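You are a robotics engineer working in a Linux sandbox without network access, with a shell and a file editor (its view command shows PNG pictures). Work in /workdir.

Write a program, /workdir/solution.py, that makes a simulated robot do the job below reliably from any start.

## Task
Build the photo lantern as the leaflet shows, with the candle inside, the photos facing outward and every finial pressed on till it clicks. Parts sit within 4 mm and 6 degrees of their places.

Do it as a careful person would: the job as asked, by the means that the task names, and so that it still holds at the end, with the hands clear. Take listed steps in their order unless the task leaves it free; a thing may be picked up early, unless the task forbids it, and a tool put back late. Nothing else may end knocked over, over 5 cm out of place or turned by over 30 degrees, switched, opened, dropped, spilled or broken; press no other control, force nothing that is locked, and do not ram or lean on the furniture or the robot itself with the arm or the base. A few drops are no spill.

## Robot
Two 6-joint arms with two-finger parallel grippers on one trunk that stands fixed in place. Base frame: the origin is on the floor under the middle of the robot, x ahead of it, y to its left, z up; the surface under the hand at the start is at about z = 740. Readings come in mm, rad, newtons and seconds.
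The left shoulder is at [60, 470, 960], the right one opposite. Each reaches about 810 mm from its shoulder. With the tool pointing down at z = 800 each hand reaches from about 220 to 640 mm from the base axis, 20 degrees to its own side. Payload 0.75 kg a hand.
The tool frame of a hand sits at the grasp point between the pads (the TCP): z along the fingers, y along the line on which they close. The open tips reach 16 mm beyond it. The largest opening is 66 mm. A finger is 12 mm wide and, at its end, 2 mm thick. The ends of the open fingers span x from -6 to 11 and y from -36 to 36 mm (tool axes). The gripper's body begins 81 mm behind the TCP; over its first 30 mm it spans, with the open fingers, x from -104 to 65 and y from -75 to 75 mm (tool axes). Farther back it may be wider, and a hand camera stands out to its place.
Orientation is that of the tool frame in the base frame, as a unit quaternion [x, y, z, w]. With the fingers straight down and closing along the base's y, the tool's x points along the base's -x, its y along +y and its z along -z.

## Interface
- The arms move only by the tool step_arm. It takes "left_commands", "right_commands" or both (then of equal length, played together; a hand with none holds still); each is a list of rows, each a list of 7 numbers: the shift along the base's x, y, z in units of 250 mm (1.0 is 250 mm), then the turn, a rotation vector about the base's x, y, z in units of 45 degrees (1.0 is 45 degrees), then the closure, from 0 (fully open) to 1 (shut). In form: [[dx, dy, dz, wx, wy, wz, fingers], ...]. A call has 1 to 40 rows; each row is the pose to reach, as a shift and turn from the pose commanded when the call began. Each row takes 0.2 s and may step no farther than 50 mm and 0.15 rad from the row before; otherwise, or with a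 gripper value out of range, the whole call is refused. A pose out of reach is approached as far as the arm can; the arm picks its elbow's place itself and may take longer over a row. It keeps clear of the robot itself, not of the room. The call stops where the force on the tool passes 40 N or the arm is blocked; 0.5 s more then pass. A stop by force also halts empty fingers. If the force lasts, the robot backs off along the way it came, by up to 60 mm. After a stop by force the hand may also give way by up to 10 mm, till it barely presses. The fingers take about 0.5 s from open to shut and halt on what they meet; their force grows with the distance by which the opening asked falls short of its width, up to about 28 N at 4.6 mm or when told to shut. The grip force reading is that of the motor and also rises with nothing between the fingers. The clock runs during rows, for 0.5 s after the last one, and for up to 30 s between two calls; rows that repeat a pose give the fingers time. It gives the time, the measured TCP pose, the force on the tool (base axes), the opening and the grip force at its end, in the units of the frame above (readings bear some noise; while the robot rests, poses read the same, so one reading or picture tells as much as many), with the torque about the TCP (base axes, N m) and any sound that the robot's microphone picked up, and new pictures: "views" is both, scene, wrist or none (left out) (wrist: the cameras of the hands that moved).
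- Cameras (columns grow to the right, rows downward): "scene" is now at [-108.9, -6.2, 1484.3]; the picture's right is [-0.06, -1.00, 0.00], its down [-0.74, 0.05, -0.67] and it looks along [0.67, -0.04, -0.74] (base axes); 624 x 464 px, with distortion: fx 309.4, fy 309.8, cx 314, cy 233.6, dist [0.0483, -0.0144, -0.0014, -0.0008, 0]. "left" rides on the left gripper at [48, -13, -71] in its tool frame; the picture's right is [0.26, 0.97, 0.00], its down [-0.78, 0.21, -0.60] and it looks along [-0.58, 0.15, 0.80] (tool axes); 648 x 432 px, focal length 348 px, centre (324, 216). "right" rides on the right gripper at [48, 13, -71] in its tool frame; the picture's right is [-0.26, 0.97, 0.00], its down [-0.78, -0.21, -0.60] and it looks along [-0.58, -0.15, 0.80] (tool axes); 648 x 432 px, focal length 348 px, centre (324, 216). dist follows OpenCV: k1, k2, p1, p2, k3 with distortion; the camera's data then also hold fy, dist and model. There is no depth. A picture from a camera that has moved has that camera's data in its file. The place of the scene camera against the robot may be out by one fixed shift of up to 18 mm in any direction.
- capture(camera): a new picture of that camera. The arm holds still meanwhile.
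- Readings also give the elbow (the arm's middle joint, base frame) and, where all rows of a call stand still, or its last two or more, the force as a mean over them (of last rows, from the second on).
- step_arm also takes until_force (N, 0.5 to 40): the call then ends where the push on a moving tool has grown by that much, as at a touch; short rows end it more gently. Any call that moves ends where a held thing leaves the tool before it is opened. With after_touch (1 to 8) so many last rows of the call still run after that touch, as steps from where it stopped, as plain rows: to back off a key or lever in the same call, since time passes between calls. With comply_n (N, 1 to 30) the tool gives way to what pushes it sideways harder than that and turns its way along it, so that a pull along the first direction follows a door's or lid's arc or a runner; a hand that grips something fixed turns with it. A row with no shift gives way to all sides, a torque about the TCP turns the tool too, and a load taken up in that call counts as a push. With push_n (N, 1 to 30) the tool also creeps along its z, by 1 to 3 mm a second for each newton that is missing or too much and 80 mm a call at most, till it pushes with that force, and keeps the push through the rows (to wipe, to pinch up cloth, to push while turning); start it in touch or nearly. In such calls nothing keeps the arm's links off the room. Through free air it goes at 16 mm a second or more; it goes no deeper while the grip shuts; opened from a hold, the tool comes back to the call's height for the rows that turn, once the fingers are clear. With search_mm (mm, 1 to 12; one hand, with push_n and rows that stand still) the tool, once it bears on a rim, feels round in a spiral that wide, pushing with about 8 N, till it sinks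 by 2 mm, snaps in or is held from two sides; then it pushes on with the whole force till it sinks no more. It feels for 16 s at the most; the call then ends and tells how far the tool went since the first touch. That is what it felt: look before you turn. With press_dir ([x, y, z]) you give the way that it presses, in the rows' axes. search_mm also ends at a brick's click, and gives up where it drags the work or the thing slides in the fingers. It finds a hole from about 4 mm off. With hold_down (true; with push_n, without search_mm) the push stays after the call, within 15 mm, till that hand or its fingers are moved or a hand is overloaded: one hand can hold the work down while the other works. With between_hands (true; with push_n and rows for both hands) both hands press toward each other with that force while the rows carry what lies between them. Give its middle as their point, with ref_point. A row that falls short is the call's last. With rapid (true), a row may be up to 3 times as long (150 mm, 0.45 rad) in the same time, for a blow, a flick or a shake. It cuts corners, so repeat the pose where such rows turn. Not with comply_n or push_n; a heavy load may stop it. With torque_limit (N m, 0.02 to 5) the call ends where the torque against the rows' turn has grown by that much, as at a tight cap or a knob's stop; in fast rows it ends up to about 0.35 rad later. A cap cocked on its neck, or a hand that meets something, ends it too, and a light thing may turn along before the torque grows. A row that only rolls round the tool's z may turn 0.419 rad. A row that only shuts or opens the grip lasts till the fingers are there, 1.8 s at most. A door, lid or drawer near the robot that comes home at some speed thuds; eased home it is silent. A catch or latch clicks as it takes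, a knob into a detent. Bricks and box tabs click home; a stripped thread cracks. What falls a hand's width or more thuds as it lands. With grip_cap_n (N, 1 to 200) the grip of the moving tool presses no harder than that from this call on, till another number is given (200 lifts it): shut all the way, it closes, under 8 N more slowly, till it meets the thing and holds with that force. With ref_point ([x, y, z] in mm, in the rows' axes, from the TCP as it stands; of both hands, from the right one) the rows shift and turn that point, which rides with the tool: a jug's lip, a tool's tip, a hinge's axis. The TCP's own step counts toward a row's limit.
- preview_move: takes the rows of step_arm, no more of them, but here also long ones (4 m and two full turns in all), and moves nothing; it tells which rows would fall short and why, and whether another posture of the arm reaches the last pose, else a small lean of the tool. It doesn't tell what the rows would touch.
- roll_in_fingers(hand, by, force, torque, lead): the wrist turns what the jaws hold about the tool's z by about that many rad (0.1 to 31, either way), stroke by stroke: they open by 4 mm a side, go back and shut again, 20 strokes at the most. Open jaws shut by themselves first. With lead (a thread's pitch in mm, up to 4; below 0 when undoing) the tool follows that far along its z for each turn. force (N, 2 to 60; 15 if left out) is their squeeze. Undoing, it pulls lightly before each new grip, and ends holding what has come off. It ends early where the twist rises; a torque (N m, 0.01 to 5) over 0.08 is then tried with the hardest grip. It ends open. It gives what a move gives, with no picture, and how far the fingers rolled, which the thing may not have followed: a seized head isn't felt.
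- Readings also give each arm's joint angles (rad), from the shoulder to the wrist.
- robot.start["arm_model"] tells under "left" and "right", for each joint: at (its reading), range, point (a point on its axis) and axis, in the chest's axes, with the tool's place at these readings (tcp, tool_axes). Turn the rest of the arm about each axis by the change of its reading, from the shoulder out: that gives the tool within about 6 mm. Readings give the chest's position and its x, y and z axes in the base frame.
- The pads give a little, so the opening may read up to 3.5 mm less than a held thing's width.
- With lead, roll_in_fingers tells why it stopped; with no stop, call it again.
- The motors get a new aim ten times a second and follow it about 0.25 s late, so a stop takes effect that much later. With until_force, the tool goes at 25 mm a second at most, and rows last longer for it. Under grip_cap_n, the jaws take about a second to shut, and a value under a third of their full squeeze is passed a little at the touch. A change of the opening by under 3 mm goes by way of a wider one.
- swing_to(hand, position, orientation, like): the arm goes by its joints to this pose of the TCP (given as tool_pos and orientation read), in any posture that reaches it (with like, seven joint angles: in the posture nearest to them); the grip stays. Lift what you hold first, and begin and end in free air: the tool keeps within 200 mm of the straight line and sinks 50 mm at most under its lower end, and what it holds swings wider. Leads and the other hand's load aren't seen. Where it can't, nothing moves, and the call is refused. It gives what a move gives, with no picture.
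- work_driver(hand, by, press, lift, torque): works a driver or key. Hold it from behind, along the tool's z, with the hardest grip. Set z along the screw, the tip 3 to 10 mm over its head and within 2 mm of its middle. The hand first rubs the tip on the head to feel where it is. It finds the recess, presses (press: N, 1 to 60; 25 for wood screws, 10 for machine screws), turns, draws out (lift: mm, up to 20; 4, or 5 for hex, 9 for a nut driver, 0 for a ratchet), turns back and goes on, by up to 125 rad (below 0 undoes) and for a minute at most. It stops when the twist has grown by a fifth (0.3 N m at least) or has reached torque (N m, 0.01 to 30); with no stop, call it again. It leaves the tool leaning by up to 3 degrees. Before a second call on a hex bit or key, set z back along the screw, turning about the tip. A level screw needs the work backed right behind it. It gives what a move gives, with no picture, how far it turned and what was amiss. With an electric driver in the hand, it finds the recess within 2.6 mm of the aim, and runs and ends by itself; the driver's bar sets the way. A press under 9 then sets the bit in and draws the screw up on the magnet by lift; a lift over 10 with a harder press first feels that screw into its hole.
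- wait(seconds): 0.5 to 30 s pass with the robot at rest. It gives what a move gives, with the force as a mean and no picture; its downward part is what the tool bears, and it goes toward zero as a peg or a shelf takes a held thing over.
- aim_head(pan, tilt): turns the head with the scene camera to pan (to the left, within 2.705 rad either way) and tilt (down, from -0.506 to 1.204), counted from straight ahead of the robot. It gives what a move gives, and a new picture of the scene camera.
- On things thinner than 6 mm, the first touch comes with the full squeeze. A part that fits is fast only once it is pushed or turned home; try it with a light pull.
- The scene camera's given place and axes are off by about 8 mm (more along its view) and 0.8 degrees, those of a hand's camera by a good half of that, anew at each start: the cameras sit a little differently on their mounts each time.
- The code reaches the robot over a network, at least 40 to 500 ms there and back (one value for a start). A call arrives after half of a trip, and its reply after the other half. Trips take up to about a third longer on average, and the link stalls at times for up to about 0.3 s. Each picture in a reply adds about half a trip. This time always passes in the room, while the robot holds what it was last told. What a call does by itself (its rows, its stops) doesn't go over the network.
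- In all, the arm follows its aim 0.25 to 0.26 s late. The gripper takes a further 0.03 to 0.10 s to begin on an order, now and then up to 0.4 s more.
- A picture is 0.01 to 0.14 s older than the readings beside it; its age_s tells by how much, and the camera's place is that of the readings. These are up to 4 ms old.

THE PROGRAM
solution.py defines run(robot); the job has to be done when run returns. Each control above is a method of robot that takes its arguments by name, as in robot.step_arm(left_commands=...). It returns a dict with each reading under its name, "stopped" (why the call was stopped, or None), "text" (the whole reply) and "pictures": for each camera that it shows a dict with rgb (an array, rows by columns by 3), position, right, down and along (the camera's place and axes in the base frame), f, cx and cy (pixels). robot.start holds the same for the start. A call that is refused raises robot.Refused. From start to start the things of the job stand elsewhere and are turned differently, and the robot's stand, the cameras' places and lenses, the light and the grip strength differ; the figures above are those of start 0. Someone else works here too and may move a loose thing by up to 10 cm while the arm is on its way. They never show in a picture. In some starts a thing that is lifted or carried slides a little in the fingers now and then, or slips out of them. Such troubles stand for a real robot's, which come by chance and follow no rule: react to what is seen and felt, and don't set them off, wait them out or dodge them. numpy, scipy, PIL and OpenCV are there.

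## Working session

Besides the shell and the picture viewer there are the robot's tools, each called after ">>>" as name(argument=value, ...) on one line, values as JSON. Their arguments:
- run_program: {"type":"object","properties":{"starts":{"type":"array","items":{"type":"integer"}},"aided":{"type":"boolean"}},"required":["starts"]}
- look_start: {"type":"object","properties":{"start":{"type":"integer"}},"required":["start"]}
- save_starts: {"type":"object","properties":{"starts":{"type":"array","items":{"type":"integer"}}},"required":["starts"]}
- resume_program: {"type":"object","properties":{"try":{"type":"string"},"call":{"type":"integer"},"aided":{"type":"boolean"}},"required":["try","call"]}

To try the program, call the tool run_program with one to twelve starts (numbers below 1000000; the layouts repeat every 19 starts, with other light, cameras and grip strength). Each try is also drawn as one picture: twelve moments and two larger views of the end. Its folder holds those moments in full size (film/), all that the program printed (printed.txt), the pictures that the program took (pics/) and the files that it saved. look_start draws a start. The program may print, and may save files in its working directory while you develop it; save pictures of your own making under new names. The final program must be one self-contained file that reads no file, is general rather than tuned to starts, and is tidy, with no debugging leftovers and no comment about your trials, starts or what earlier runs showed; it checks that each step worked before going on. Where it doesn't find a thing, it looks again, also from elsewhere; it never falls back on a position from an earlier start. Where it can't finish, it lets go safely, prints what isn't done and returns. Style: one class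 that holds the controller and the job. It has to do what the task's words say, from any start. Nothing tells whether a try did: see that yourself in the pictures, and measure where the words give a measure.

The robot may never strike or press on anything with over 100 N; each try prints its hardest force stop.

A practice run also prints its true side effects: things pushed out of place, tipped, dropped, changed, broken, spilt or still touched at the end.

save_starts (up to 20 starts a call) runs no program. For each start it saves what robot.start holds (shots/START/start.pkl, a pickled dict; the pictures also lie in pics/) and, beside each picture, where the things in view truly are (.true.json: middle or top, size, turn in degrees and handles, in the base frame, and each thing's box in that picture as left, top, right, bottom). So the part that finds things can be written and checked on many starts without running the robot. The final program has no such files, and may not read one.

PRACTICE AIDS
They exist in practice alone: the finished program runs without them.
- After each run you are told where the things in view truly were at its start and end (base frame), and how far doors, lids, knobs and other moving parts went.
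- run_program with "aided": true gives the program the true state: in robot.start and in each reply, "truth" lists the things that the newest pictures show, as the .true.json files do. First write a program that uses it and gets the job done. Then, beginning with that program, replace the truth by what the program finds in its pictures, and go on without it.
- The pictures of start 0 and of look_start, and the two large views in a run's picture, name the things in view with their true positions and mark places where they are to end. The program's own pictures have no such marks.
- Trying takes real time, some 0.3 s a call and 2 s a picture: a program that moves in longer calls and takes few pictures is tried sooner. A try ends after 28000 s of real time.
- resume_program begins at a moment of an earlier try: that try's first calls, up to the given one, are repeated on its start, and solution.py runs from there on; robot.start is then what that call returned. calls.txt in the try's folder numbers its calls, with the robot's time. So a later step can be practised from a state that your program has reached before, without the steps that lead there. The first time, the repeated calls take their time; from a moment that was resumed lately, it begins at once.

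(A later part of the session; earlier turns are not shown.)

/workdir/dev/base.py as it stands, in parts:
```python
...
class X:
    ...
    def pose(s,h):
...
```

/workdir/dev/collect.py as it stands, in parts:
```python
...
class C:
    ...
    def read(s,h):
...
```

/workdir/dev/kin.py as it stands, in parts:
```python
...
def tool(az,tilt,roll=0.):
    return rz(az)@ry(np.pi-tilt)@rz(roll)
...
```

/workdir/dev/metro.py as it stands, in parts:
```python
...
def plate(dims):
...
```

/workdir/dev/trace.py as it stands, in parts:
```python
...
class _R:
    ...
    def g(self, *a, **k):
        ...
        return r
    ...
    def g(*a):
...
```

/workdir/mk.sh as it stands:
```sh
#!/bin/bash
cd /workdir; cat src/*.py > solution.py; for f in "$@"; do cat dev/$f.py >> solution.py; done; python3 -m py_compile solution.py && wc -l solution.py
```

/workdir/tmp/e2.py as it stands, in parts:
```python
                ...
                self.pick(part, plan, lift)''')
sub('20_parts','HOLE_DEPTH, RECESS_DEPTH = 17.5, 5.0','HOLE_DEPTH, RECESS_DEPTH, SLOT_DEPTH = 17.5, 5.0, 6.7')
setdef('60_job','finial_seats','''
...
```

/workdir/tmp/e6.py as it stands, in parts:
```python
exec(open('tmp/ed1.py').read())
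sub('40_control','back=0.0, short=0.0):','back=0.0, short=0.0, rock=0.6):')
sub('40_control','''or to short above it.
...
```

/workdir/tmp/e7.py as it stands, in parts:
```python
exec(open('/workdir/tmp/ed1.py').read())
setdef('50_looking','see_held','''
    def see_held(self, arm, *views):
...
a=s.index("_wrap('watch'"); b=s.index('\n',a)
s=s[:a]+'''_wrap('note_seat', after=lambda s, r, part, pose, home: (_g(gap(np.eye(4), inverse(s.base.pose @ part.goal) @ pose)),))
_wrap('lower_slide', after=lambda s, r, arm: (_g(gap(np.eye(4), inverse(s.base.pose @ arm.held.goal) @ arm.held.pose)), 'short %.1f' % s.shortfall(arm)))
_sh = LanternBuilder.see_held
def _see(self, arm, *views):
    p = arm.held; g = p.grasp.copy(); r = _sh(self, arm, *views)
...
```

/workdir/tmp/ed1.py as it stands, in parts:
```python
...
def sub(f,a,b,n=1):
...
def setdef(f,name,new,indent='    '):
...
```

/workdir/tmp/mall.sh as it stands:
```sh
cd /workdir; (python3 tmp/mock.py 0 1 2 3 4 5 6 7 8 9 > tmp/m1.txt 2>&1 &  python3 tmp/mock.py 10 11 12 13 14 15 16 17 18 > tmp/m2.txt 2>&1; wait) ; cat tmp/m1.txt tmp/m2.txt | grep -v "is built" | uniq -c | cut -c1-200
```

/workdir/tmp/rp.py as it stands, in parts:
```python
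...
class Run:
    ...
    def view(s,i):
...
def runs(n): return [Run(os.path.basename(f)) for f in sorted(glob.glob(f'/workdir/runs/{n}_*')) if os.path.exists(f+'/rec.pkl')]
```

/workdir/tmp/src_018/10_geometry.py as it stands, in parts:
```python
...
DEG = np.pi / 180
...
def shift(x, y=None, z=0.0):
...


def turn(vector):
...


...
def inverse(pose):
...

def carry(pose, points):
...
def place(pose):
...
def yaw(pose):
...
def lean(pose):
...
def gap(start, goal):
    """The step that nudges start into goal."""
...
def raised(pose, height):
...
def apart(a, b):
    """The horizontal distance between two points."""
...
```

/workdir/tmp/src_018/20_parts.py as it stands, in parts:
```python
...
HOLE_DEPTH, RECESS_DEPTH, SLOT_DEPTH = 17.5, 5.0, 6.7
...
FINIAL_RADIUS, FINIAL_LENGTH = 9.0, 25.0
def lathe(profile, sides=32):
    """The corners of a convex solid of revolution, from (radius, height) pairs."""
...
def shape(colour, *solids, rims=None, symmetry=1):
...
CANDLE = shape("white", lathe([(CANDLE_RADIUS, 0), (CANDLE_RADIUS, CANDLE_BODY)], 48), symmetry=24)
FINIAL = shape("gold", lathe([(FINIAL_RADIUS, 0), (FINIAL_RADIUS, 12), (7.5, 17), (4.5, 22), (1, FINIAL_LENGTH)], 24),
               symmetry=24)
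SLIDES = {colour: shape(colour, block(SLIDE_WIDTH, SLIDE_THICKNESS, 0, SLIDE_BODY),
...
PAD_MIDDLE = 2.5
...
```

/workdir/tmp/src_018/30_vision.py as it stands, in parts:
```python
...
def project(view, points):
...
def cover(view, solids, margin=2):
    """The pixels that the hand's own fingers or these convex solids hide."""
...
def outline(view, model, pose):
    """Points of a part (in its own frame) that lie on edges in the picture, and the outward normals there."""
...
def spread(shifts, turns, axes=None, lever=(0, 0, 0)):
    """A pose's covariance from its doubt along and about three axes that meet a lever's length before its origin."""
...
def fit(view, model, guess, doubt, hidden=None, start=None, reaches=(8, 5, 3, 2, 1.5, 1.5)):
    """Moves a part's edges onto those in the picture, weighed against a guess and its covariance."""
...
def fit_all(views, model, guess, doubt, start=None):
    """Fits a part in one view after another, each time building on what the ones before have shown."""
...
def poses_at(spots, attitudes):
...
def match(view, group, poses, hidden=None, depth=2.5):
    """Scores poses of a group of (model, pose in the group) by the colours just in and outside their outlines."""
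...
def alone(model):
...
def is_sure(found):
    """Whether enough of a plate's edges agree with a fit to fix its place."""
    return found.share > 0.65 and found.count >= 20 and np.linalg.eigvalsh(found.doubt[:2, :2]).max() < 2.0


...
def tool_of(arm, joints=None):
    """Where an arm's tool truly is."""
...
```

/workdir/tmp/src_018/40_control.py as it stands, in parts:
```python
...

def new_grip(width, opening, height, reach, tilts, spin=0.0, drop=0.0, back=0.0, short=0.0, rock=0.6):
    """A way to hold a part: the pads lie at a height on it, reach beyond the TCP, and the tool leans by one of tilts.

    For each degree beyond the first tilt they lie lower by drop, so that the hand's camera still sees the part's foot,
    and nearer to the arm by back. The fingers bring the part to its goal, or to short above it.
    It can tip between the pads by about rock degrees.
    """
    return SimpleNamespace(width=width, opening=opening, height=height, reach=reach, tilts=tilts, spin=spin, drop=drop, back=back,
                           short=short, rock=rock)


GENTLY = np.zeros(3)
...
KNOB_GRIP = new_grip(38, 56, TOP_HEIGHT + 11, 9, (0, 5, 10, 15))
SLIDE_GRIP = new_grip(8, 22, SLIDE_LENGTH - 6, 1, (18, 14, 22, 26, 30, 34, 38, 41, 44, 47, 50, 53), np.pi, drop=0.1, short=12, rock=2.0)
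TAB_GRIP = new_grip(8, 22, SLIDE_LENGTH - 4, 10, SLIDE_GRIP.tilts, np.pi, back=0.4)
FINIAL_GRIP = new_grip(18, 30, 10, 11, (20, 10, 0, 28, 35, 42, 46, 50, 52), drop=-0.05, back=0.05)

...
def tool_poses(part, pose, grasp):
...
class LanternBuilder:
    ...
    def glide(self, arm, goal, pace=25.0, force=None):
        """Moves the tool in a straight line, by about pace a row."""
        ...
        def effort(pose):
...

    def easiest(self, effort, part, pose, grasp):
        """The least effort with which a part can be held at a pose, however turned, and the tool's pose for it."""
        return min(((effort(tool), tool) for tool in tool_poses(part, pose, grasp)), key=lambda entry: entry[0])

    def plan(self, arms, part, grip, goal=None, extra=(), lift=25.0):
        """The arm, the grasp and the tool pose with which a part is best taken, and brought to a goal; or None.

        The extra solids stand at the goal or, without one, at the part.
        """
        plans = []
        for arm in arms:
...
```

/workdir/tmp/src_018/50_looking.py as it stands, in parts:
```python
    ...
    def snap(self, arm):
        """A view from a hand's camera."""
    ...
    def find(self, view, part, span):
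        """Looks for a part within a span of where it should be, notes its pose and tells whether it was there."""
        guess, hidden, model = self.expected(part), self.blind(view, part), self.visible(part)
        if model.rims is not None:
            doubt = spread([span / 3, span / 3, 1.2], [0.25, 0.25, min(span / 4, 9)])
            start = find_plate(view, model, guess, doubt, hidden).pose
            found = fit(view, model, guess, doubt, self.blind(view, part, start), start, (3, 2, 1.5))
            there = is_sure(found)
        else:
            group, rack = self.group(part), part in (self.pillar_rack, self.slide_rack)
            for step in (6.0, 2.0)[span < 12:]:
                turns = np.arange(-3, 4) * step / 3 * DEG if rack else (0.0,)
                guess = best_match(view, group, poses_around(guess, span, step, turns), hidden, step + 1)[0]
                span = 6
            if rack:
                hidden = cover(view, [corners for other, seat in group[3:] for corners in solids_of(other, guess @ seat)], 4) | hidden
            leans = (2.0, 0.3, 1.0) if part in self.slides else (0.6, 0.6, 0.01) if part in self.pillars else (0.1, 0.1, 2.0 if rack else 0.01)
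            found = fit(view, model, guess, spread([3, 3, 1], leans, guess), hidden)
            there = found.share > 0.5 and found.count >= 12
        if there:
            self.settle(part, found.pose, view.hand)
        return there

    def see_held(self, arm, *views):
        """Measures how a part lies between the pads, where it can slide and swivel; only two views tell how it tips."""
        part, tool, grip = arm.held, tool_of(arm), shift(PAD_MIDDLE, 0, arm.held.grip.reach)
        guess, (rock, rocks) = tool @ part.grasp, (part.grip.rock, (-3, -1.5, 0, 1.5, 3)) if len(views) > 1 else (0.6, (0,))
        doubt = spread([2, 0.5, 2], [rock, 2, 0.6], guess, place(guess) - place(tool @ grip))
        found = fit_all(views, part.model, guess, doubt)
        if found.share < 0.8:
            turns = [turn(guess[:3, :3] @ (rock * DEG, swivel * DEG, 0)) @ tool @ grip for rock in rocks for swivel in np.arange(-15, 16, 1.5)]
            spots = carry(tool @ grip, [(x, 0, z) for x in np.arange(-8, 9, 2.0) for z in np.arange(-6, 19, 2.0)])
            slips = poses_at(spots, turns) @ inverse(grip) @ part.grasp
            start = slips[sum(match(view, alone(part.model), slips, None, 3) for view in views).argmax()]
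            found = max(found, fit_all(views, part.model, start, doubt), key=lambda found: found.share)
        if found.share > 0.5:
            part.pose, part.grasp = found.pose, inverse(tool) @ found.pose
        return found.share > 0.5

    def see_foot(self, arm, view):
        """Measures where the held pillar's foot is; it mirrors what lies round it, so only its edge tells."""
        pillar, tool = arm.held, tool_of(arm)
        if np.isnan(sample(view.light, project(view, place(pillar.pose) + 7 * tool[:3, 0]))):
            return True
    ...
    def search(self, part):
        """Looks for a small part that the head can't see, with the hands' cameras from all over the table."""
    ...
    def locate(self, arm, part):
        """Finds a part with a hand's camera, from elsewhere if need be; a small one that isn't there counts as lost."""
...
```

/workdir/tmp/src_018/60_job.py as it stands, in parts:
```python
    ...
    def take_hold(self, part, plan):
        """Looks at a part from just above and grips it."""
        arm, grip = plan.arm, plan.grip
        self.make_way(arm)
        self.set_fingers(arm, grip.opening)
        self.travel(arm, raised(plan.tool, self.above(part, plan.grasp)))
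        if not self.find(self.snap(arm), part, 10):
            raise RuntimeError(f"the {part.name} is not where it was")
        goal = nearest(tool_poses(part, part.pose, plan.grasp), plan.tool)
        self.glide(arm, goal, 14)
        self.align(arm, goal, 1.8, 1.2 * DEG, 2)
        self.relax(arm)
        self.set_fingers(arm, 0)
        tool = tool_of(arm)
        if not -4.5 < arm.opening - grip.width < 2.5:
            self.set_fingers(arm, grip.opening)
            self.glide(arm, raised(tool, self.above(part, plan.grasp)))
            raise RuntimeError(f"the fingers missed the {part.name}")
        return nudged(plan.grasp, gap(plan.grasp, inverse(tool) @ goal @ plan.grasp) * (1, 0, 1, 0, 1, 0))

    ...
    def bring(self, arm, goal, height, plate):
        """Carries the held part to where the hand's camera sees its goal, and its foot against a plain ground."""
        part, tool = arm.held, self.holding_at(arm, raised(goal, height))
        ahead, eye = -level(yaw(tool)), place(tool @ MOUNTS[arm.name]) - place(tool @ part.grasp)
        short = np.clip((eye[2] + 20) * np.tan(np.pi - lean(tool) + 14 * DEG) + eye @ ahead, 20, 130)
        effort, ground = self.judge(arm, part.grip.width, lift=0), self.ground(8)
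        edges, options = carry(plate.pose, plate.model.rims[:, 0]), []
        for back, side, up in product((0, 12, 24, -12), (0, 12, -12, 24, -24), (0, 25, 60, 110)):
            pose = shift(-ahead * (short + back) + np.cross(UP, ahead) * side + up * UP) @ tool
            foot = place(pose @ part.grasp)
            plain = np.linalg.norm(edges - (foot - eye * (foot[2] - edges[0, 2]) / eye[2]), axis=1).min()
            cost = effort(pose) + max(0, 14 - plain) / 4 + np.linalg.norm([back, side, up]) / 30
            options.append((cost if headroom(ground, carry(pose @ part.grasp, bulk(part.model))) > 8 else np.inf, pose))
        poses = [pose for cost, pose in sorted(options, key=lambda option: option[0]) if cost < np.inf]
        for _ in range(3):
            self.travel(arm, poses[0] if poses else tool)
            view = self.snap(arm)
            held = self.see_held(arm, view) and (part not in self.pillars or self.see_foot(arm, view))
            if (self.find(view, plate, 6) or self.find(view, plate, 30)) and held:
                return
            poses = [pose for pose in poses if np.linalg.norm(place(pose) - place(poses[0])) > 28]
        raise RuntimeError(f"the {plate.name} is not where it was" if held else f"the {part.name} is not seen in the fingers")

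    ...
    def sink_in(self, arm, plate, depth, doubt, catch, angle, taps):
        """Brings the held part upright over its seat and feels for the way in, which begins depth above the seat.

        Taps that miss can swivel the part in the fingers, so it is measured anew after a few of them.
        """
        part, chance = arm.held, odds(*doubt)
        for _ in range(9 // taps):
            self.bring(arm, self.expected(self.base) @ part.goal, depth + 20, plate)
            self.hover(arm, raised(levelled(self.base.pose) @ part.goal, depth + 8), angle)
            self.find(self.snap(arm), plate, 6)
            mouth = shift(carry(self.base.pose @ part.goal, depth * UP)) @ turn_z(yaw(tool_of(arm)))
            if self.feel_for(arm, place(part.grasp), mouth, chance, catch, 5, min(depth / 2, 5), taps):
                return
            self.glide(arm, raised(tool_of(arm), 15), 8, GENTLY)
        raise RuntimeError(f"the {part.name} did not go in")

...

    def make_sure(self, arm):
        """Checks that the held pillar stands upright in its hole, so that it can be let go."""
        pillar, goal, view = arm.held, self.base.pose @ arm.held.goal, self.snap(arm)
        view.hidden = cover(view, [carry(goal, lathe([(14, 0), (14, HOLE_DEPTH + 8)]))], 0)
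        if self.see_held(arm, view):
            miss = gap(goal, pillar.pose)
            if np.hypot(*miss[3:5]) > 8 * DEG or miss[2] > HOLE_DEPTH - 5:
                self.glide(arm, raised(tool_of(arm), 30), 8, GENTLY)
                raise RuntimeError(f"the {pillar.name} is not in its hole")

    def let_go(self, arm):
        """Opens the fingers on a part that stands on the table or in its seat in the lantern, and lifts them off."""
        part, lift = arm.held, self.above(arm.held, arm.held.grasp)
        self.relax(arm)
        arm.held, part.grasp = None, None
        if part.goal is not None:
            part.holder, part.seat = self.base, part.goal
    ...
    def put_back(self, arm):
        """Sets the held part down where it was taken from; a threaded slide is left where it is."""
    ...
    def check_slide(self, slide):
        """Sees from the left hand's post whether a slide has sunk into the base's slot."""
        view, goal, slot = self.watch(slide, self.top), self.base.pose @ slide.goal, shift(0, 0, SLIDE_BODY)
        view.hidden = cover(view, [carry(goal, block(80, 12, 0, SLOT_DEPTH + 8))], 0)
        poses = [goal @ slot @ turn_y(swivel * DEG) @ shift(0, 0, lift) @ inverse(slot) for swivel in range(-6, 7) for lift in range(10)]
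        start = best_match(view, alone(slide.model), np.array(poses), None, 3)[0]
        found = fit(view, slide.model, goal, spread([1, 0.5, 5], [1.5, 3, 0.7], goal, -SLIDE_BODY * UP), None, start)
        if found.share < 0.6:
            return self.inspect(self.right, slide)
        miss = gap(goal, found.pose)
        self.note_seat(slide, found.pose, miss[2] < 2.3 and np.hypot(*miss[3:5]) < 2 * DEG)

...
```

```bash
cd /workdir && cat > tmp/fv2.py <<'E'
exec(open('/workdir/tmp/rp.py').read())
ims=[]
for n,i in (('018_start69',686),('018_start75',782),('018_start68',737),('018_start66',686),('018_start67',762),('018_start71',752)):
    R=Run(n); b,arm,v=R.view(i); p=arm.held; tool=tool_of(arm); g=tool@p.grasp
    f=fit(v,FINIAL,g,spread([2,.5,2],[.3,.3,.3],g))
    pts,nm=outline(v,FINIAL,f.pose); px=project(v,carry(f.pose,pts)); c=px.mean(0).astype(int); K=4
    im=np.clip(v.rgb[c[1]-62:c[1]+62,c[0]-50:c[0]+50,::-1]*1.0,0,255).astype(np.uint8); im=cv2.resize(im,None,fx=K,fy=K,interpolation=cv2.INTER_CUBIC)
    for u in px: cv2.circle(im,tuple(((u-(c-(50,62))+.5)*K).astype(int)),1,(255,0,255),-1)
    ims.append(im[::-1,::-1]); print(n,f.share,(np.pi-lean(tool))/DEG)
cv2.imwrite('/workdir/tmp/a.png',np.vstack([np.hstack(ims[:3]),np.hstack(ims[3:])]))
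E
python3 tmp/fv2.py; sed -n '/^def outline/,/^def spread/p' src/30_vision.py
```

```text
018_start69 0.75 20.001007367601147
018_start75 0.7083333333333334 19.784738399948615
018_start68 0.6851851851851852 28.590010039039342
018_start66 0.6792452830188679 35.48514132797893
018_start67 0.6086956521739131 27.863328344035384
018_start71 0.5510204081632653 28.596440067200586
def outline(view, model, pose):
    """Points of a part (in its own frame) that lie on edges in the picture, and the outward normals there."""
    if model.rims is not None:
        points, out = model.rims[:, 0], model.rims[:, 1]
        here = project(view, carry(pose, points))
        along = project(view, carry(pose, points + 0.1 * np.cross(out, UP))) - here
        normals = along[:, ::-1] * [1, -1] / (np.linalg.norm(along, axis=1, keepdims=True) + 1e-9)
        return points, normals * np.sign(((project(view, carry(pose, points + 0.1 * out)) - here) * normals).sum(1))[:, None]
    pixels = [project(view, corners).astype(np.float32) for corners in solids_of(model, pose)]
    hulls = [cv2.convexHull(p, returnPoints=False)[:, 0] for p in pixels]
    points, normals = [], []
    for k, (corners, hull) in enumerate(zip(model.solids, hulls)):
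        start, end = pixels[k][hull], pixels[k][np.roll(hull, -1)]
        lengths = np.linalg.norm(end - start, axis=1) + 1e-9
        ends = np.cumsum(lengths)
        count = int(np.clip(ends[-1] / 3, 16, 220))
        stations = (np.arange(count) + 0.5) / count * ends[-1]
        edge = np.searchsorted(ends, stations)
        share = 1 - (ends[edge] - stations) / lengths[edge]
        depth = np.maximum(carry(inverse(view.pose) @ pose, corners)[:, 2], 1.0)
        near, far = hull[edge], np.roll(hull, -1)[edge]
        at = start[edge] + share[:, None] * (end - start)[edge]
        share = share * depth[near] / (share * depth[near] + (1 - share) * depth[far])
        normal = ((end - start) / lengths[:, None])[edge][:, ::-1] * [1, -1]
        normal *= np.sign(((at - pixels[k].mean(0)) * normal).sum(1))[:, None]
        free = np.ones(count, bool)
        for other in set(range(len(hulls))) - {k}:
            free &= [cv2.pointPolygonTest(pixels[other][hulls[other]], tuple(map(float, p)), True) < -1.5 for p in at]
        points.append((corners[near] + share[:, None] * (corners[far] - corners[near]))[free])
        normals.append(normal[free])
    return np.concatenate(points), np.concatenate(normals)


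def find_edges(view, model, pixels, normals, reach):
    """How far along each normal the part ends, and whether it does so there. Only a far edge is told by colour."""
    offsets = np.arange(-reach - 2.5, reach + 2.6, 0.5)
    spots = pixels[:, None] + normals[:, None] * offsets[:, None]
    like = sample(view.light * 1.6 if model.rims is not None else likeness(view, model.colour), spots)
    slope, linear = (np.linalg.norm(rgb[:, 2:] - rgb[:, :-2], axis=2) for rgb in (sample(view.rgb, spots), sample(view.linear, spots)))
    slope, linear = (np.nan_to_num(s + np.roll(s, 1, 1) / 2 + np.roll(s, -1, 1) / 2) / 2 for s in (slope, linear))
    n = len(offsets) - 10
    drop = np.clip(sum(like[:, k:k + n] - like[:, 10 - k:10 - k + n] for k in (1, 2, 3)) / 3, 0, 1)
    drop = np.nan_to_num(drop + (0 if model.rims is not None else 0.1 if reach > 3 else 0.5))
    score = drop * np.sqrt(slope[:, 4:-4]) * np.exp(-0.5 * (offsets[5:-5] / (reach + 1)) ** 2)
    rows, best = np.arange(len(pixels)), score.argmax(1)
    peak = best + 4 + np.stack([linear[rows, best + 4 + k] for k in range(-3, 4)], 1).argmax(1) - 3
    a, b, c = linear[rows, peak - 1], linear[rows, peak], linear[rows, peak + 1]
    found = offsets[peak + 1] + 0.5 * np.clip(0.5 * (a - c) / np.minimum(a - 2 * b + c, -1e-6), -1, 1)
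    return found, (drop[rows, best] > 0.2) & (slope[rows, peak] > 3)


def spread(shifts, turns, axes=None, lever=(0, 0, 0)):
```

View /workdir/tmp/a.png

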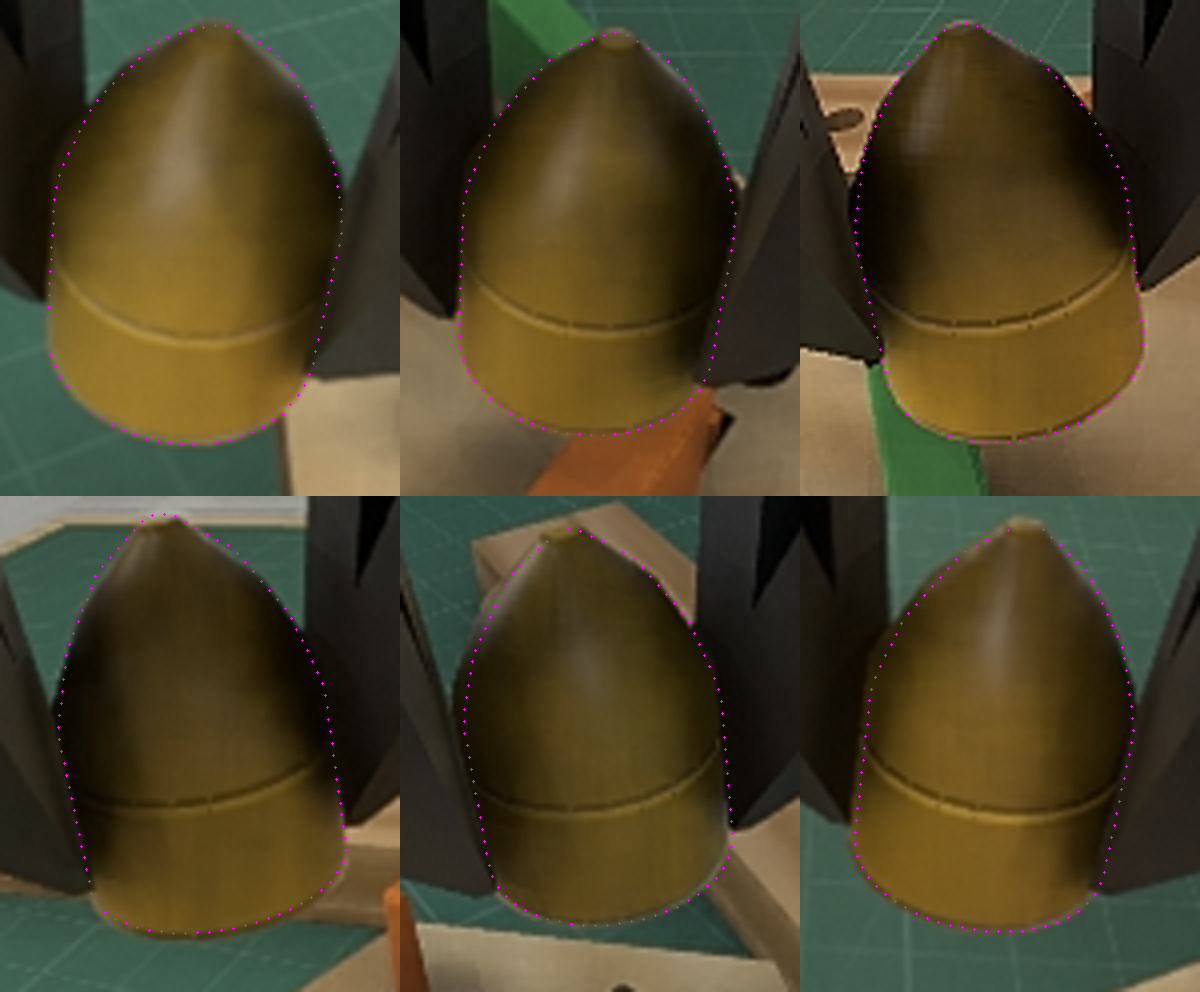

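```bash
cd /workdir && cat > tmp/fv3.py <<'E'
exec(open('/workdir/tmp/rp.py').read())
V=[]
for R in runs('018')+runs('017'):
    for k,i in enumerate(R.caps):
        r=R.rec[i]
        if 'set_finial' in r['stack'] and 'bring' in r['stack'] and '69' not in R.name:
            b,arm,v=R.view(i); p=arm.held
            if lean(p.pose)<1.5*DEG: V.append((v,p.pose.copy()))
V=V[::2]; print(len(V))
def model(x): return shape('gold',lathe([(x[0],0),(x[0],x[1]),(x[2],15.5),(x[3],18.5),(x[4],21.5),(x[5],x[6])],24),symmetry=24)
def score(x,show=False):
    m=model(x); F=[fit(v,m,g,spread([2,.5,2],[.6,.6,.6],g),reaches=(5,3,2,1.5,1.5)) for v,g in V]
    s=np.array([np.mean(f.agree*np.exp(-f.misses**2/.7)) for f in F])
    if show:
        d=np.array([g[:3,:3].T@gap(g,f.pose)[:3] for f,(v,g) in zip(F,V)]); print(x,s.mean(),np.percentile([f.share for f in F],[5,25,50]),d.mean(0),d.std(0))
    return s.mean()
x=np.array([9,12,7.95,6.6,4.8,1,25.]); best=score(x,True)
for st in (1,.5,.25):
    for k in range(7):
        h=st*[.15,1,.4,.4,.5,.3,.4][k]
        for sg in (1,-1):
            while True:
                y=x.copy(); y[k]+=sg*h; s=score(y)
                if s>best: x,best=y,s
                else: break
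    score(x,True)
E
time python3 tmp/fv3.py
```

```text
45
[ 9.   12.    7.95  6.6   4.8   1.   25.  ] 0.6795600233221578 [0.4  0.72 0.83] [0.2  0.07 0.43] [0.77 0.23 0.81]
[ 9.    9.    8.75  6.6   4.8   1.3  25.  ] 0.7307578070487943 [0.56 0.8  0.88] [0.52 0.04 0.11] [0.77 0.24 0.79]
[ 9.   10.    8.75  7.    4.55  1.3  25.  ] 0.7494911418805529 [0.58 0.84 0.88] [0.37 0.05 0.28] [0.81 0.25 0.78]
[ 9.   10.    8.55  7.    4.55  1.3  24.9 ] 0.76170153762064 [0.56 0.85 0.89] [0.26 0.07 0.38] [0.81 0.24 0.77]
real	0m22.929s
user	0m21.470s
sys	0m1.421s
```

```bash
cd /workdir && cat > tmp/ds2.py <<'E'
import re,glob,sys,numpy as np,pickle,collections
rows=[]
for f in sorted(glob.glob(f'/workdir/runs/{sys.argv[1]}_*/trace.txt')):
    L=open(f).read().split('\n'); cur=None
    for l in L:
        if 'STEP' in l:
            if cur: rows.append(cur)
            cur=dict(run=f[-12:-10],call=l.split()[0],reach=None,ch=[],taps=0,mode='',seat='',thr=0,low='') if 'set_slide' in l else None
        if cur is None: continue
        m=re.search(r'see_held right slide (\d) (\d) (\w+) change \[(.*?)\] reach ([\d.]+)',l)
        if m: cur['reach']=float(m[5]); cur['n']=m[1]; cur['ch'].append(np.array(m[4].split(),float)); cur['thr']+=m[2]=='2'
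        if 'descend' in l: cur['taps']+=1
        if 'drop_slide' in l: cur['mode']='drop'
        if 'guide_slide' in l: cur['mode']='guide'
        m=re.search(r'note_seat slide . .*-> \[(.*?)\]',l)
        if m: cur['seat']=np.array(m[1].split(),float)
        if 'inspect' in l: cur['mode']+='+insp'
for reach in (1,4,6.5,None):
    R=[r for r in rows if r['reach']==reach]
    print('reach',reach,len(R),collections.Counter(r['mode'] for r in R))
    if reach:
        c=np.array([sum(r['ch'][:2]) for r in R]); print('  change std',c.std(0).round(1),'mean',c.mean(0).round(1),'max',np.abs(c).max(0).round(1)); print('  thread rounds',[r['thr'] for r in R],'\n  taps',[r['taps'] for r in R])
    print('  seat z',[float(r['seat'][2]) for r in R if len(r['seat'])])
E
python3 tmp/ds2.py 018; python3 tmp/sl.py 018 | cut -c1-200 | head -40
```

```text
reach 1 20 Counter({'drop': 20})
  change std [0.9 2.4 0.7 1.2 0.4 0.3] mean [ 0.1  0.5  0.6  0.3  0.1 -0.1] max [2.1 4.6 2.4 2.4 0.8 0.7]
  thread rounds [1, 1, 1, 1, 1, 1, 1, 1, 1, 1, 1, 2, 1, 1, 1, 1, 1, 1, 1, 1] 
  taps [1, 1, 1, 1, 1, 1, 1, 1, 1, 1, 1, 5, 1, 1, 2, 1, 1, 1, 2, 2]
  seat z [1.3, 6.0, 1.6, 1.1, 1.5, 6.3, 6.1, 1.1, 1.7, 1.6, 6.1, 1.3, 6.6, 6.3, 1.5, 1.3, 1.8, 1.1, 0.9, 1.2]
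reach 4 20 Counter({'drop': 20})
  change std [1.2 1.9 0.7 1.  0.3 0.3] mean [ 0.4  1.   0.4  0.5 -0.  -0.2] max [3.1 4.1 2.1 2.2 0.7 0.7]
  thread rounds [1, 1, 1, 1, 1, 1, 1, 2, 1, 1, 1, 1, 1, 1, 1, 1, 1, 1, 1, 1] 
  taps [1, 1, 1, 1, 1, 1, 1, 4, 1, 1, 1, 1, 1, 1, 1, 1, 1, 1, 1, 1]
  seat z [1.8, 6.7, 7.4, 1.1, 1.7, 6.0, 1.5, 1.0, 6.3, 5.9, 1.2, 7.5, 6.3, 7.9, 5.8, 1.2, 1.2, 1.6, 1.1, 6.4]
reach 6.5 20 Counter({'drop': 18, 'guide': 2})
  change std [1.6 1.5 1.9 0.7 0.4 0.3] mean [ 0.4  0.9 -0.4  0.5  0.  -0.4] max [5.3 4.  7.2 1.8 0.9 1.1]
  thread rounds [1, 1, 1, 1, 1, 1, 1, 1, 1, 1, 1, 1, 1, 1, 1, 1, 1, 1, 1, 3] 
  taps [1, 1, 1, 1, 1, 1, 1, 1, 1, 1, 2, 2, 1, 1, 2, 3, 1, 1, 1, 7]
  seat z [1.2, 6.2, 1.6, 6.7, 1.2, 1.7, 1.7, 1.4, 1.2, 6.0, 1.5, 1.8, 1.3, 1.5, 1.2, 1.3, 6.1, 6.0, 1.9, 1.2]
reach None 23 Counter({'guide': 23})
  seat z [1.3, 1.2, 1.5, 1.3, 1.5, 1.2, 1.5, 1.0, 1.2, 1.3, 1.3, 1.3, 1.2, 1.0, 1.2, 1.1, 1.3, 1.0, 1.4, 0.7, 1.5, 1.3, 0.9]
65 18 pillar 6 -2/1 -2/1 -3/4
66 17 
67 17 pillar 5 -3/0 -3/1 -2/2
68 17 finial 5 -3/1 -3/7
69 18 pillar 1 -1/1 -1/0 -3/2
70 4 pillar 3 -2/0 -3/1 -3/1 | pillar 4 -2/1 -2/1 -3/5 -3/27 -2/18 -3/16 -2/16 -4/35
71 19 finial 5 -3/2 -3/2
72 19 
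73 18 slide 5 -1/0 4/6 3/6 3/0 | slide 6 7/1 6/5 6/5 7/0
74 19 top 7/0 | slide 2 -2/1 -3/4 -3/4 -3/1 | slide 3 -2/0 -2/5 -2/5 -3/1
75 21 slide 3 -2/1 -2/5 -2/5 -3/2 -2/5 -2/5 -2/1 -3/5
81 1 
```

```bash
cd /workdir && ls runs | cut -c1-3 | uniq -c | tr '\n' ' '; echo; grep -H "slipped out\|slipped" runs/*/trace.txt runs/*/printed.txt 2>/dev/null | grep -v "Trouble:" | cut -c1-230; echo; grep -h "TROUBLE" runs/01[5678]*/trace.txt | sed 's/^[^ ]* //' | sed 's/[0-9] / /' | cut -c1-150 | sort | uniq -c | sort -rn | head -30
```

```text
      1 002       1 003       1 004       1 005       1 006       3 007       1 008       2 009       2 010       1 011      10 012       8 013      12 014      12 015      12 016      12 017      12 018 
runs/016_start42/trace.txt:[549/110] TROUBLE RuntimeError('the slide 5 slipped out of the fingers') ['set_slide', 'lower_slide', '_feel', 'feel_for', 'descend', 'command', 'lose']
runs/016_start47/trace.txt:[296/62] TROUBLE RuntimeError('the top slipped out of the fingers') ['set_top', 'travel', '_drive', 'drive', 'command', 'lose']
runs/016_start47/trace.txt:[417/83] TROUBLE RuntimeError('the slide 3 slipped out of the fingers') ['set_slide', 'thread_slide', '_feel', 'feel_for', 'land', 'command', 'lose']
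runs/018_start81/trace.txt:[154/39] TROUBLE RuntimeError('the pillar 2 slipped out of the fingers') ['set_pillar', 'sink_in', '_feel', 'feel_for', 'descend', 'command', 'lose']

     36 TROUBLE RuntimeError("the slide  did not go into the top's slot") ['set_slide', 'thread_slide']
     26 TROUBLE RuntimeError("the next part can't be brought to its place") ['set_pillar', 'fetch']
     16 TROUBLE RuntimeError('the top is not where it was')
     11 TROUBLE RuntimeError("the next part can't be brought to its place") ['set_slide', 'fetch']
      8 TROUBLE RuntimeError('the base is not where it was')
      6 TROUBLE RuntimeError('the top is not where it was') ['set_slide', 'thread_slide', 'bring']
      6 TROUBLE RuntimeError('the top is not where it was') ['set_finial', 'sink_in', 'bring']
      6 TROUBLE RuntimeError('the pillar  is not seen in its place') ['set_pillar', 'seat', 'inspect']
      5 TROUBLE RuntimeError('the top is not where it was') ['recover', 'locate']
      5 TROUBLE RuntimeError('the top is not where it was') ['<lambda>', 'turn_lantern', 'take_hold']
      5 TROUBLE RuntimeError('the lantern is not where it was turned to') ['<lambda>', 'turn_lantern']
      5 TROUBLE RuntimeError('the base is not where it was') ['set_pillar', 'sink_in', 'bring']
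      3 TROUBLE RuntimeError('the pillar  is not where it was') ['set_pillar', 'fetch', 'pick', 'take_hold']
      2 TROUBLE RuntimeError('the top is not where it was') ['set_finial', 'turn_lantern', 'take_hold']
      2 TROUBLE RuntimeError('the slide  is not where it was') ['set_slide', 'fetch', 'pick', 'take_hold']
      2 TROUBLE RuntimeError('the lantern is not where it was turned to')
      2 TROUBLE RuntimeError('not found: slide rack, slide 1, slide 2, slide 3, slide 4, slide 5, slide 6')
      2    _log('TROUBLE', repr(sys.exc_info()[1])); return _rc(self, *a)
      1 TROUBLE RuntimeError('the top slipped out of the fingers') ['set_top', 'travel', '_drive', 'drive', 'command', 'lose']
      1 TROUBLE RuntimeError('the slide rack is not where it was')
      1 TROUBLE RuntimeError('the slide  slipped out of the fingers') ['set_slide', 'thread_slide', '_feel', 'feel_for', 'land', 'command', 'lose']
      1 TROUBLE RuntimeError('the slide  slipped out of the fingers') ['set_slide', 'lower_slide', '_feel', 'feel_for', 'descend', 'command', 'lose']
      1 TROUBLE RuntimeError('the right arm was stopped on its way (right hand out of reach, approached as far as the arm can)') ['set_finial', 'sink_in', 'br
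      1 TROUBLE RuntimeError('the pillar  slipped out of the fingers') ['set_pillar', 'sink_in', '_feel', 'feel_for', 'descend', 'command', 'lose']
      1 TROUBLE RuntimeError('the pillar  is not seen in its place') ['recover', 'inspect']
      1 TROUBLE RuntimeError('the pillar  is not in its hole') ['set_pillar', 'seat', 'make_sure']
      1 TROUBLE RuntimeError('the left arm was stopped on its way (stopped in row  (left hand): the held thing left the tool; the commanded pose is now the me
      1 TROUBLE RuntimeError('the finial  is not where it was') ['set_finial', 'put_aside', 'pick', 'take_hold']
      1 TROUBLE RuntimeError('the finial  is not where it was') ['set_finial', 'locate']
      1 TROUBLE RuntimeError('the finial  is not where it was') ['bring_base', 'put_aside', 'pick', 'take_hold']
```

```bash
cd /workdir && python3 - <<'E'
import re,glob,numpy as np,collections
S=collections.defaultdict(list)
for f in sorted(glob.glob('/workdir/runs/01[78]_*/trace.txt')):
    cur=None
    for l in open(f):
        m=re.search(r'take_hold (\w+)',l)
        if m: cur=m[1]
        m=re.search(r'set_fingers \w+ 0 -> ([\d.]+)',l)
        if m: S[cur].append(float(m[1]))
for k,v in S.items(): v=np.sort(v); print(k,len(v),v[:5],np.median(v),v[-3:])
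E
cat > tmp/e8.py <<'E'
exec(open('/workdir/tmp/ed1.py').read())
sub('20_parts','[(FINIAL_RADIUS, 0), (FINIAL_RADIUS, 12), (7.5, 17), (4.5, 22), (1, FINIAL_LENGTH)], 24),\n               symmetry=24)',
    '[(FINIAL_RADIUS, 0), (FINIAL_RADIUS, 10), (8.55, 15.5), (7, 18.5), (4.5, 21.5), (1.3, FINIAL_LENGTH)], 24),\n               symmetry=24)')
setdef('40_control','new_grip','''
def new_grip(width, opening, height, reach, tilts, spin=0.0, drop=0.0, back=0.0, short=0.0, rock=0.6, swivel=2.0):
    """A way to hold a part: the pads lie at a height on it, reach beyond the TCP, and the tool leans by one of tilts.

    For each degree beyond the first tilt they lie lower by drop, so that the hand's camera still sees the part's foot,
    and nearer to the arm by back. The fingers bring the part to its goal, or to short above it.
    It can tip between the pads by about rock degrees, and turn about their axis by about swivel.
    """
    return SimpleNamespace(width=width, opening=opening, height=height, reach=reach, tilts=tilts, spin=spin, drop=drop, back=back,
                           short=short, rock=rock, swivel=swivel)
''','')
sub('40_control','drop=-0.05, back=0.05)','drop=-0.05, back=0.05, swivel=0.3)')
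sub('40_control','SLIDE_LENGTH - 6, 1, (18','SLIDE_LENGTH - 6, 3, (18')
setdef('50_looking','see_held','''
    def see_held(self, arm, *views):
        """Measures how a part lies between the pads, where it can slide and swivel; only two views tell how it tips."""
        part, grip, tool = arm.held, arm.held.grip, tool_of(arm)
        guess, pads = tool @ part.grasp, tool @ shift(PAD_MIDDLE, 0, grip.reach)
        rocks = np.linspace(-1.5, 1.5, 5) * grip.rock if len(views) > 1 else [0]
        doubt = spread([2, 0.5, 2], [grip.rock if len(views) > 1 else 0.6, grip.swivel, 0.6], guess, place(guess) - place(pads))
        found = fit_all(views, part.model, guess, doubt)
        if found.share < 0.8:
            turns = [turn(guess[:3, :3] @ (rock * DEG, swivel * DEG, 0)) @ pads
                     for rock in rocks for swivel in np.linspace(-7.5, 7.5, 21) * grip.swivel]
            spots = carry(pads, [(x, 0, z) for x in np.arange(-8, 9, 2.0) for z in np.arange(-6, 19, 2.0)])
            slips = poses_at(spots, turns) @ inverse(pads) @ guess
            start = slips[sum(match(view, alone(part.model), slips, None, 3) for view in views).argmax()]
            slipped = fit_all(views, part.model, start, doubt)
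            found = slipped if slipped.share > found.share + 0.1 else found
        if found.share > 0.5:
            part.pose, part.grasp = found.pose, inverse(tool) @ found.pose
        return found.share > 0.5
''')
sub('50_looking','there = found.share > 0.5 and found.count >= 12','there = found.share > (0.65 if part in self.pillars else 0.5) and found.count >= 12')
sub('30_vision','return found.share > 0.65 and found.count >= 20 and','return found.share > 0.65 and found.count >= (12 if found.share > 0.85 else 20) and')
sub('60_job','''        raise RuntimeError(f"the {plate.name} is not where it was" if held else f"the {part.name} is not seen in the fingers")''',
'''        if not held:
            raise RuntimeError(f"the {part.name} is not seen in the fingers")
        self.locate(arm, plate)''')
setdef('60_job','make_sure','''
    def make_sure(self, arm):
        """Checks that the held pillar stands upright in its hole, so that it can be let go.

        One that looks amiss is lifted off, unless the base comes along and so shows that it is in after all.
        """
        pillar, goal, tool, view = arm.held, self.base.pose @ arm.held.goal, tool_of(arm), self.snap(arm)
        view.hidden = cover(view, [carry(goal, lathe([(14, 0), (14, HOLE_DEPTH + 8)]))], 0)
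        if self.see_held(arm, view):
            miss = gap(goal, pillar.pose)
            if np.hypot(*miss[3:5]) > 8 * DEG or miss[2] > HOLE_DEPTH - 5:
                self.glide(arm, raised(tool, 24), 8, GENTLY)
                if self.find(self.snap(arm), self.base, 4):
                    raise RuntimeError(f"the {pillar.name} is not in its hole")
                self.glide(arm, tool, 4, GENTLY)
''')
sub('60_job','''        raise RuntimeError(f"the {part.name} did not go in")''','''        if part not in self.pillars:
            self.put_back(arm)
        raise RuntimeError(f"the {part.name} did not go in")''')
sub('60_job','miss[2] < 2.3 and np.hypot(*miss[3:5]) < 2 * DEG','miss[2] < 3.5 and np.hypot(*miss[3:5]) < 2 * DEG')
sub('40_control','''    def easiest(self, effort, part, pose, grasp):
        """The least effort with which a part can be held at a pose, however turned, and the tool's pose for it."""
        return min(((effort(tool), tool) for tool in tool_poses(part, pose, grasp)), key=lambda entry: entry[0])
''','''    def easiest(self, effort, part, pose, grasp):
        """The least effort with which a part can be held at a pose, however turned, and the tool's pose for it.

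        The hand's camera should not look along the row of pillars, in which it can't tell one from the next.
        """
        rack = self.pillar_rack.pose
        in_row = part.holder is self.pillar_rack and abs(carry(inverse(rack), place(pose))[1]) < 5
        return min(((effort(tool) + 3 * (in_row and abs(np.sin(yaw(tool) - yaw(rack))) < 0.35), tool)
                    for tool in tool_poses(part, pose, grasp)), key=lambda entry: entry[0])
''')
E
python3 tmp/e8.py; grep -n "def yaw" -A4 src/10_geometry.py; grep -n "def lean" -A4 src/10_geometry.py
```

```text
finial 116 [15.8 16.3 16.4 16.4 16.4] 16.8 [17.3 17.3 17.3]
pillar 139 [ 2.8  7.4  9.6 10.2 10.2] 10.6 [11. 11. 11.]
candle 32 [38.8 38.9 38.9 39.  39.1] 39.3 [39.7 39.7 39.9]
top 169 [36.9 36.9 36.9 37.  37. ] 37.4 [37.8 37.8 37.8]
slide 163 [6.5 6.5 6.5 6.5 6.5] 6.9 [7.3 7.3 7.4]
57:def yaw(pose):
58-    return np.arctan2(pose[1, 0], pose[0, 0])
59-
60-
61-def lean(pose):
61:def lean(pose):
62-    return np.arccos(np.clip(pose[2, 2], -1, 1))
63-
64-
65-def nudged(pose, step):
```

```bash
cd /workdir && cat > tmp/e9.py <<'E'
exec(open('/workdir/tmp/ed1.py').read())
sub('40_control','''        rack = self.pillar_rack.pose
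        in_row = part.holder is self.pillar_rack and abs(carry(inverse(rack), place(pose))[1]) < 5
        return min(((effort(tool) + 3 * (in_row and abs(np.sin(yaw(tool) - yaw(rack))) < 0.35), tool)''','''        in_row = part.holder is self.pillar_rack and apart(place(pose), place(part.pose)) < 5
        return min(((effort(tool) + 3 * (in_row and abs(np.sin(yaw(tool) - yaw(part.holder.pose))) < 0.35), tool)''')
sub('60_job','if not -4.5 < arm.opening - grip.width < 2.5:','if not -3.5 < arm.opening - grip.width < 1.5:')
E
python3 tmp/e9.py && ./mk.sh trace && bash tmp/mall.sh | grep -v SEARCH; for n in 5 14 0 3; do grep "plan . pillar" tmp/mock$n.txt | grep -v None | cut -c1-150 | head -3; done
```

```text
2052 solution.py
      1 0 ok calls 517 sim 1310 s cpu 19 [363.4  12.9 740. ] [549, 570]
      1 1 ok calls 519 sim 1281 s cpu 19 [355.5  20.8 740. ] [538, 573]
      1 2 ok calls 526 sim 1309 s cpu 17 [339.6  28.6 740. ] [523, 572]
      1 3 ok calls 505 sim 1236 s cpu 17 [363.8  12.3 740. ] [549, 570]
      1 4 ok calls 497 sim 1228 s cpu 19 [339.4  21.  740. ] [529, 565]
      1 5 ok calls 520 sim 1248 s cpu 20 [410.7  85.6 740. ] [520, 657]
      1 6 ok calls 511 sim 1258 s cpu 17 [363.3  13.1 740. ] [548, 570]
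      1 7 ok calls 525 sim 1306 s cpu 17 [356.   4. 740.] [552, 559]
      1 8 ok calls 514 sim 1268 s cpu 17 [363.3  13.1 740. ] [548, 570]
      1 9 ok calls 521 sim 1296 s cpu 18 [371.2  13.1 740. ] [553, 575]
      1 10 ok calls 515 sim 1267 s cpu 20 [363.4   4.9 740. ] [555, 564]
      1 11 ok calls 531 sim 1317 s cpu 16 [363.3  13.1 740. ] [548, 570]
      1 12 ok calls 510 sim 1259 s cpu 17 [355.3  13.2 740. ] [544, 566]
      1 LIMIT [-0.4  1.   0.4 -0.1  1.6  0.5] ['set_pillar', 'sink_in', 'bring', 'travel', '_drive', 'drive', 'command', 'f', 'step_arm']
      1 13 ok calls 507 sim 1245 s cpu 17 [364.  44. 740.] [523, 597]
      1 14 ok calls 512 sim 1206 s cpu 16 [339.1 117.1 740. ] [450, 650]
      1 15 ok calls 508 sim 1249 s cpu 18 [364.  12. 740.] [550, 570]
      1 16 ok calls 542 sim 1322 s cpu 21 [363.1  77.1 740. ] [496, 625]
      1 17 ok calls 528 sim 1302 s cpu 17 [339.2  29.2 740. ] [522, 572]
      1 18 ok calls 491 sim 1187 s cpu 16 [339.4  60.8 740. ] [495, 600]
[70/12] plan . pillar 2 . [447.9  10.3 746. ] . 45 -> ('left', np.float64(2.89), 'tilt 10', array([-0. ,  0.7,  1.3,  0.2,  1.1, -1.1]), array([-0.9, 
[86/12] plan . pillar 3 . [493.8  78.3 746. ] . 45 -> ('left', np.float64(1.24), 'tilt 14', array([ 0. ,  0.7,  1.4, -0.2,  0.9,  0.9]), array([-0.7, 
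[101/12] plan . pillar 1 . [366.1  16.  746. ] . 45 -> ('left', np.float64(0.15), 'tilt 10', array([ 0.1,  0.7,  1.3, -0. ,  1. ,  0.1]), array([-1. ,
[81/10] plan . pillar 3 . [413.1  78.8 746. ] . 45 -> ('left', np.float64(0.87), 'tilt 6', array([-0. ,  0.7,  1.2, -0.1,  1.1,  1.1]), array([-0.8,  
[97/10] plan . pillar 2 . [344.3  34.1 746. ] . 45 -> ('left', np.float64(0.56), 'tilt 10', array([-0. ,  0.7,  1.3,  0.2,  1.1, -1.1]), array([-1. , 
[112/10] plan . pillar 4 . [408.8 160.7 746. ] . 45 -> ('left', np.float64(0.55), 'tilt 10', array([-0.1,  0.7,  1.3, -0.2,  1.1,  1.1]), array([-0.7,
[67/2] plan . pillar 1 . [369.7 -69.8 746. ] . 45 -> ('left', np.float64(2.37), 'tilt 18', array([-0.1,  0.5,  1.7, -0.3,  0.7,  0.9]), array([-1.1,  
[83/2] plan . pillar 2 . [437.7 -23.9 746. ] . 45 -> ('left', np.float64(2.26), 'tilt 18', array([-0.2,  0.5,  1.7, -0.3,  0.7,  0.8]), array([-0.9,  
[97/2] plan . pillar 3 . [296.  -33.9 746. ] . 45 -> ('left', np.float64(0.5), 'tilt 10', array([-0.3,  0.6,  1.4, -0.1,  1. ,  0.8]), array([-1.1,  0
[78/8] plan . pillar 1 . [401.2 -61.1 746. ] . 45 -> ('left', np.float64(2.57), 'tilt 22', array([-0.2,  0.6,  1.5, -0.3,  0.7,  0.8]), array([-1. ,  
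[94/8] plan . pillar 2 . [445.9   7.7 746. ] . 45 -> ('left', np.float64(1.44), 'tilt 18', array([-0.3,  0.7,  1.4, -0.2,  0.8,  0.6]), array([-0.9,  
[108/8] plan . pillar 3 . [319.3 -56.8 746. ] . 45 -> ('left', np.float64(0.93), 'tilt 14', array([-0.4,  0.8,  1.2, -0.1,  1. ,  0.4]), array([-1.1, 
```

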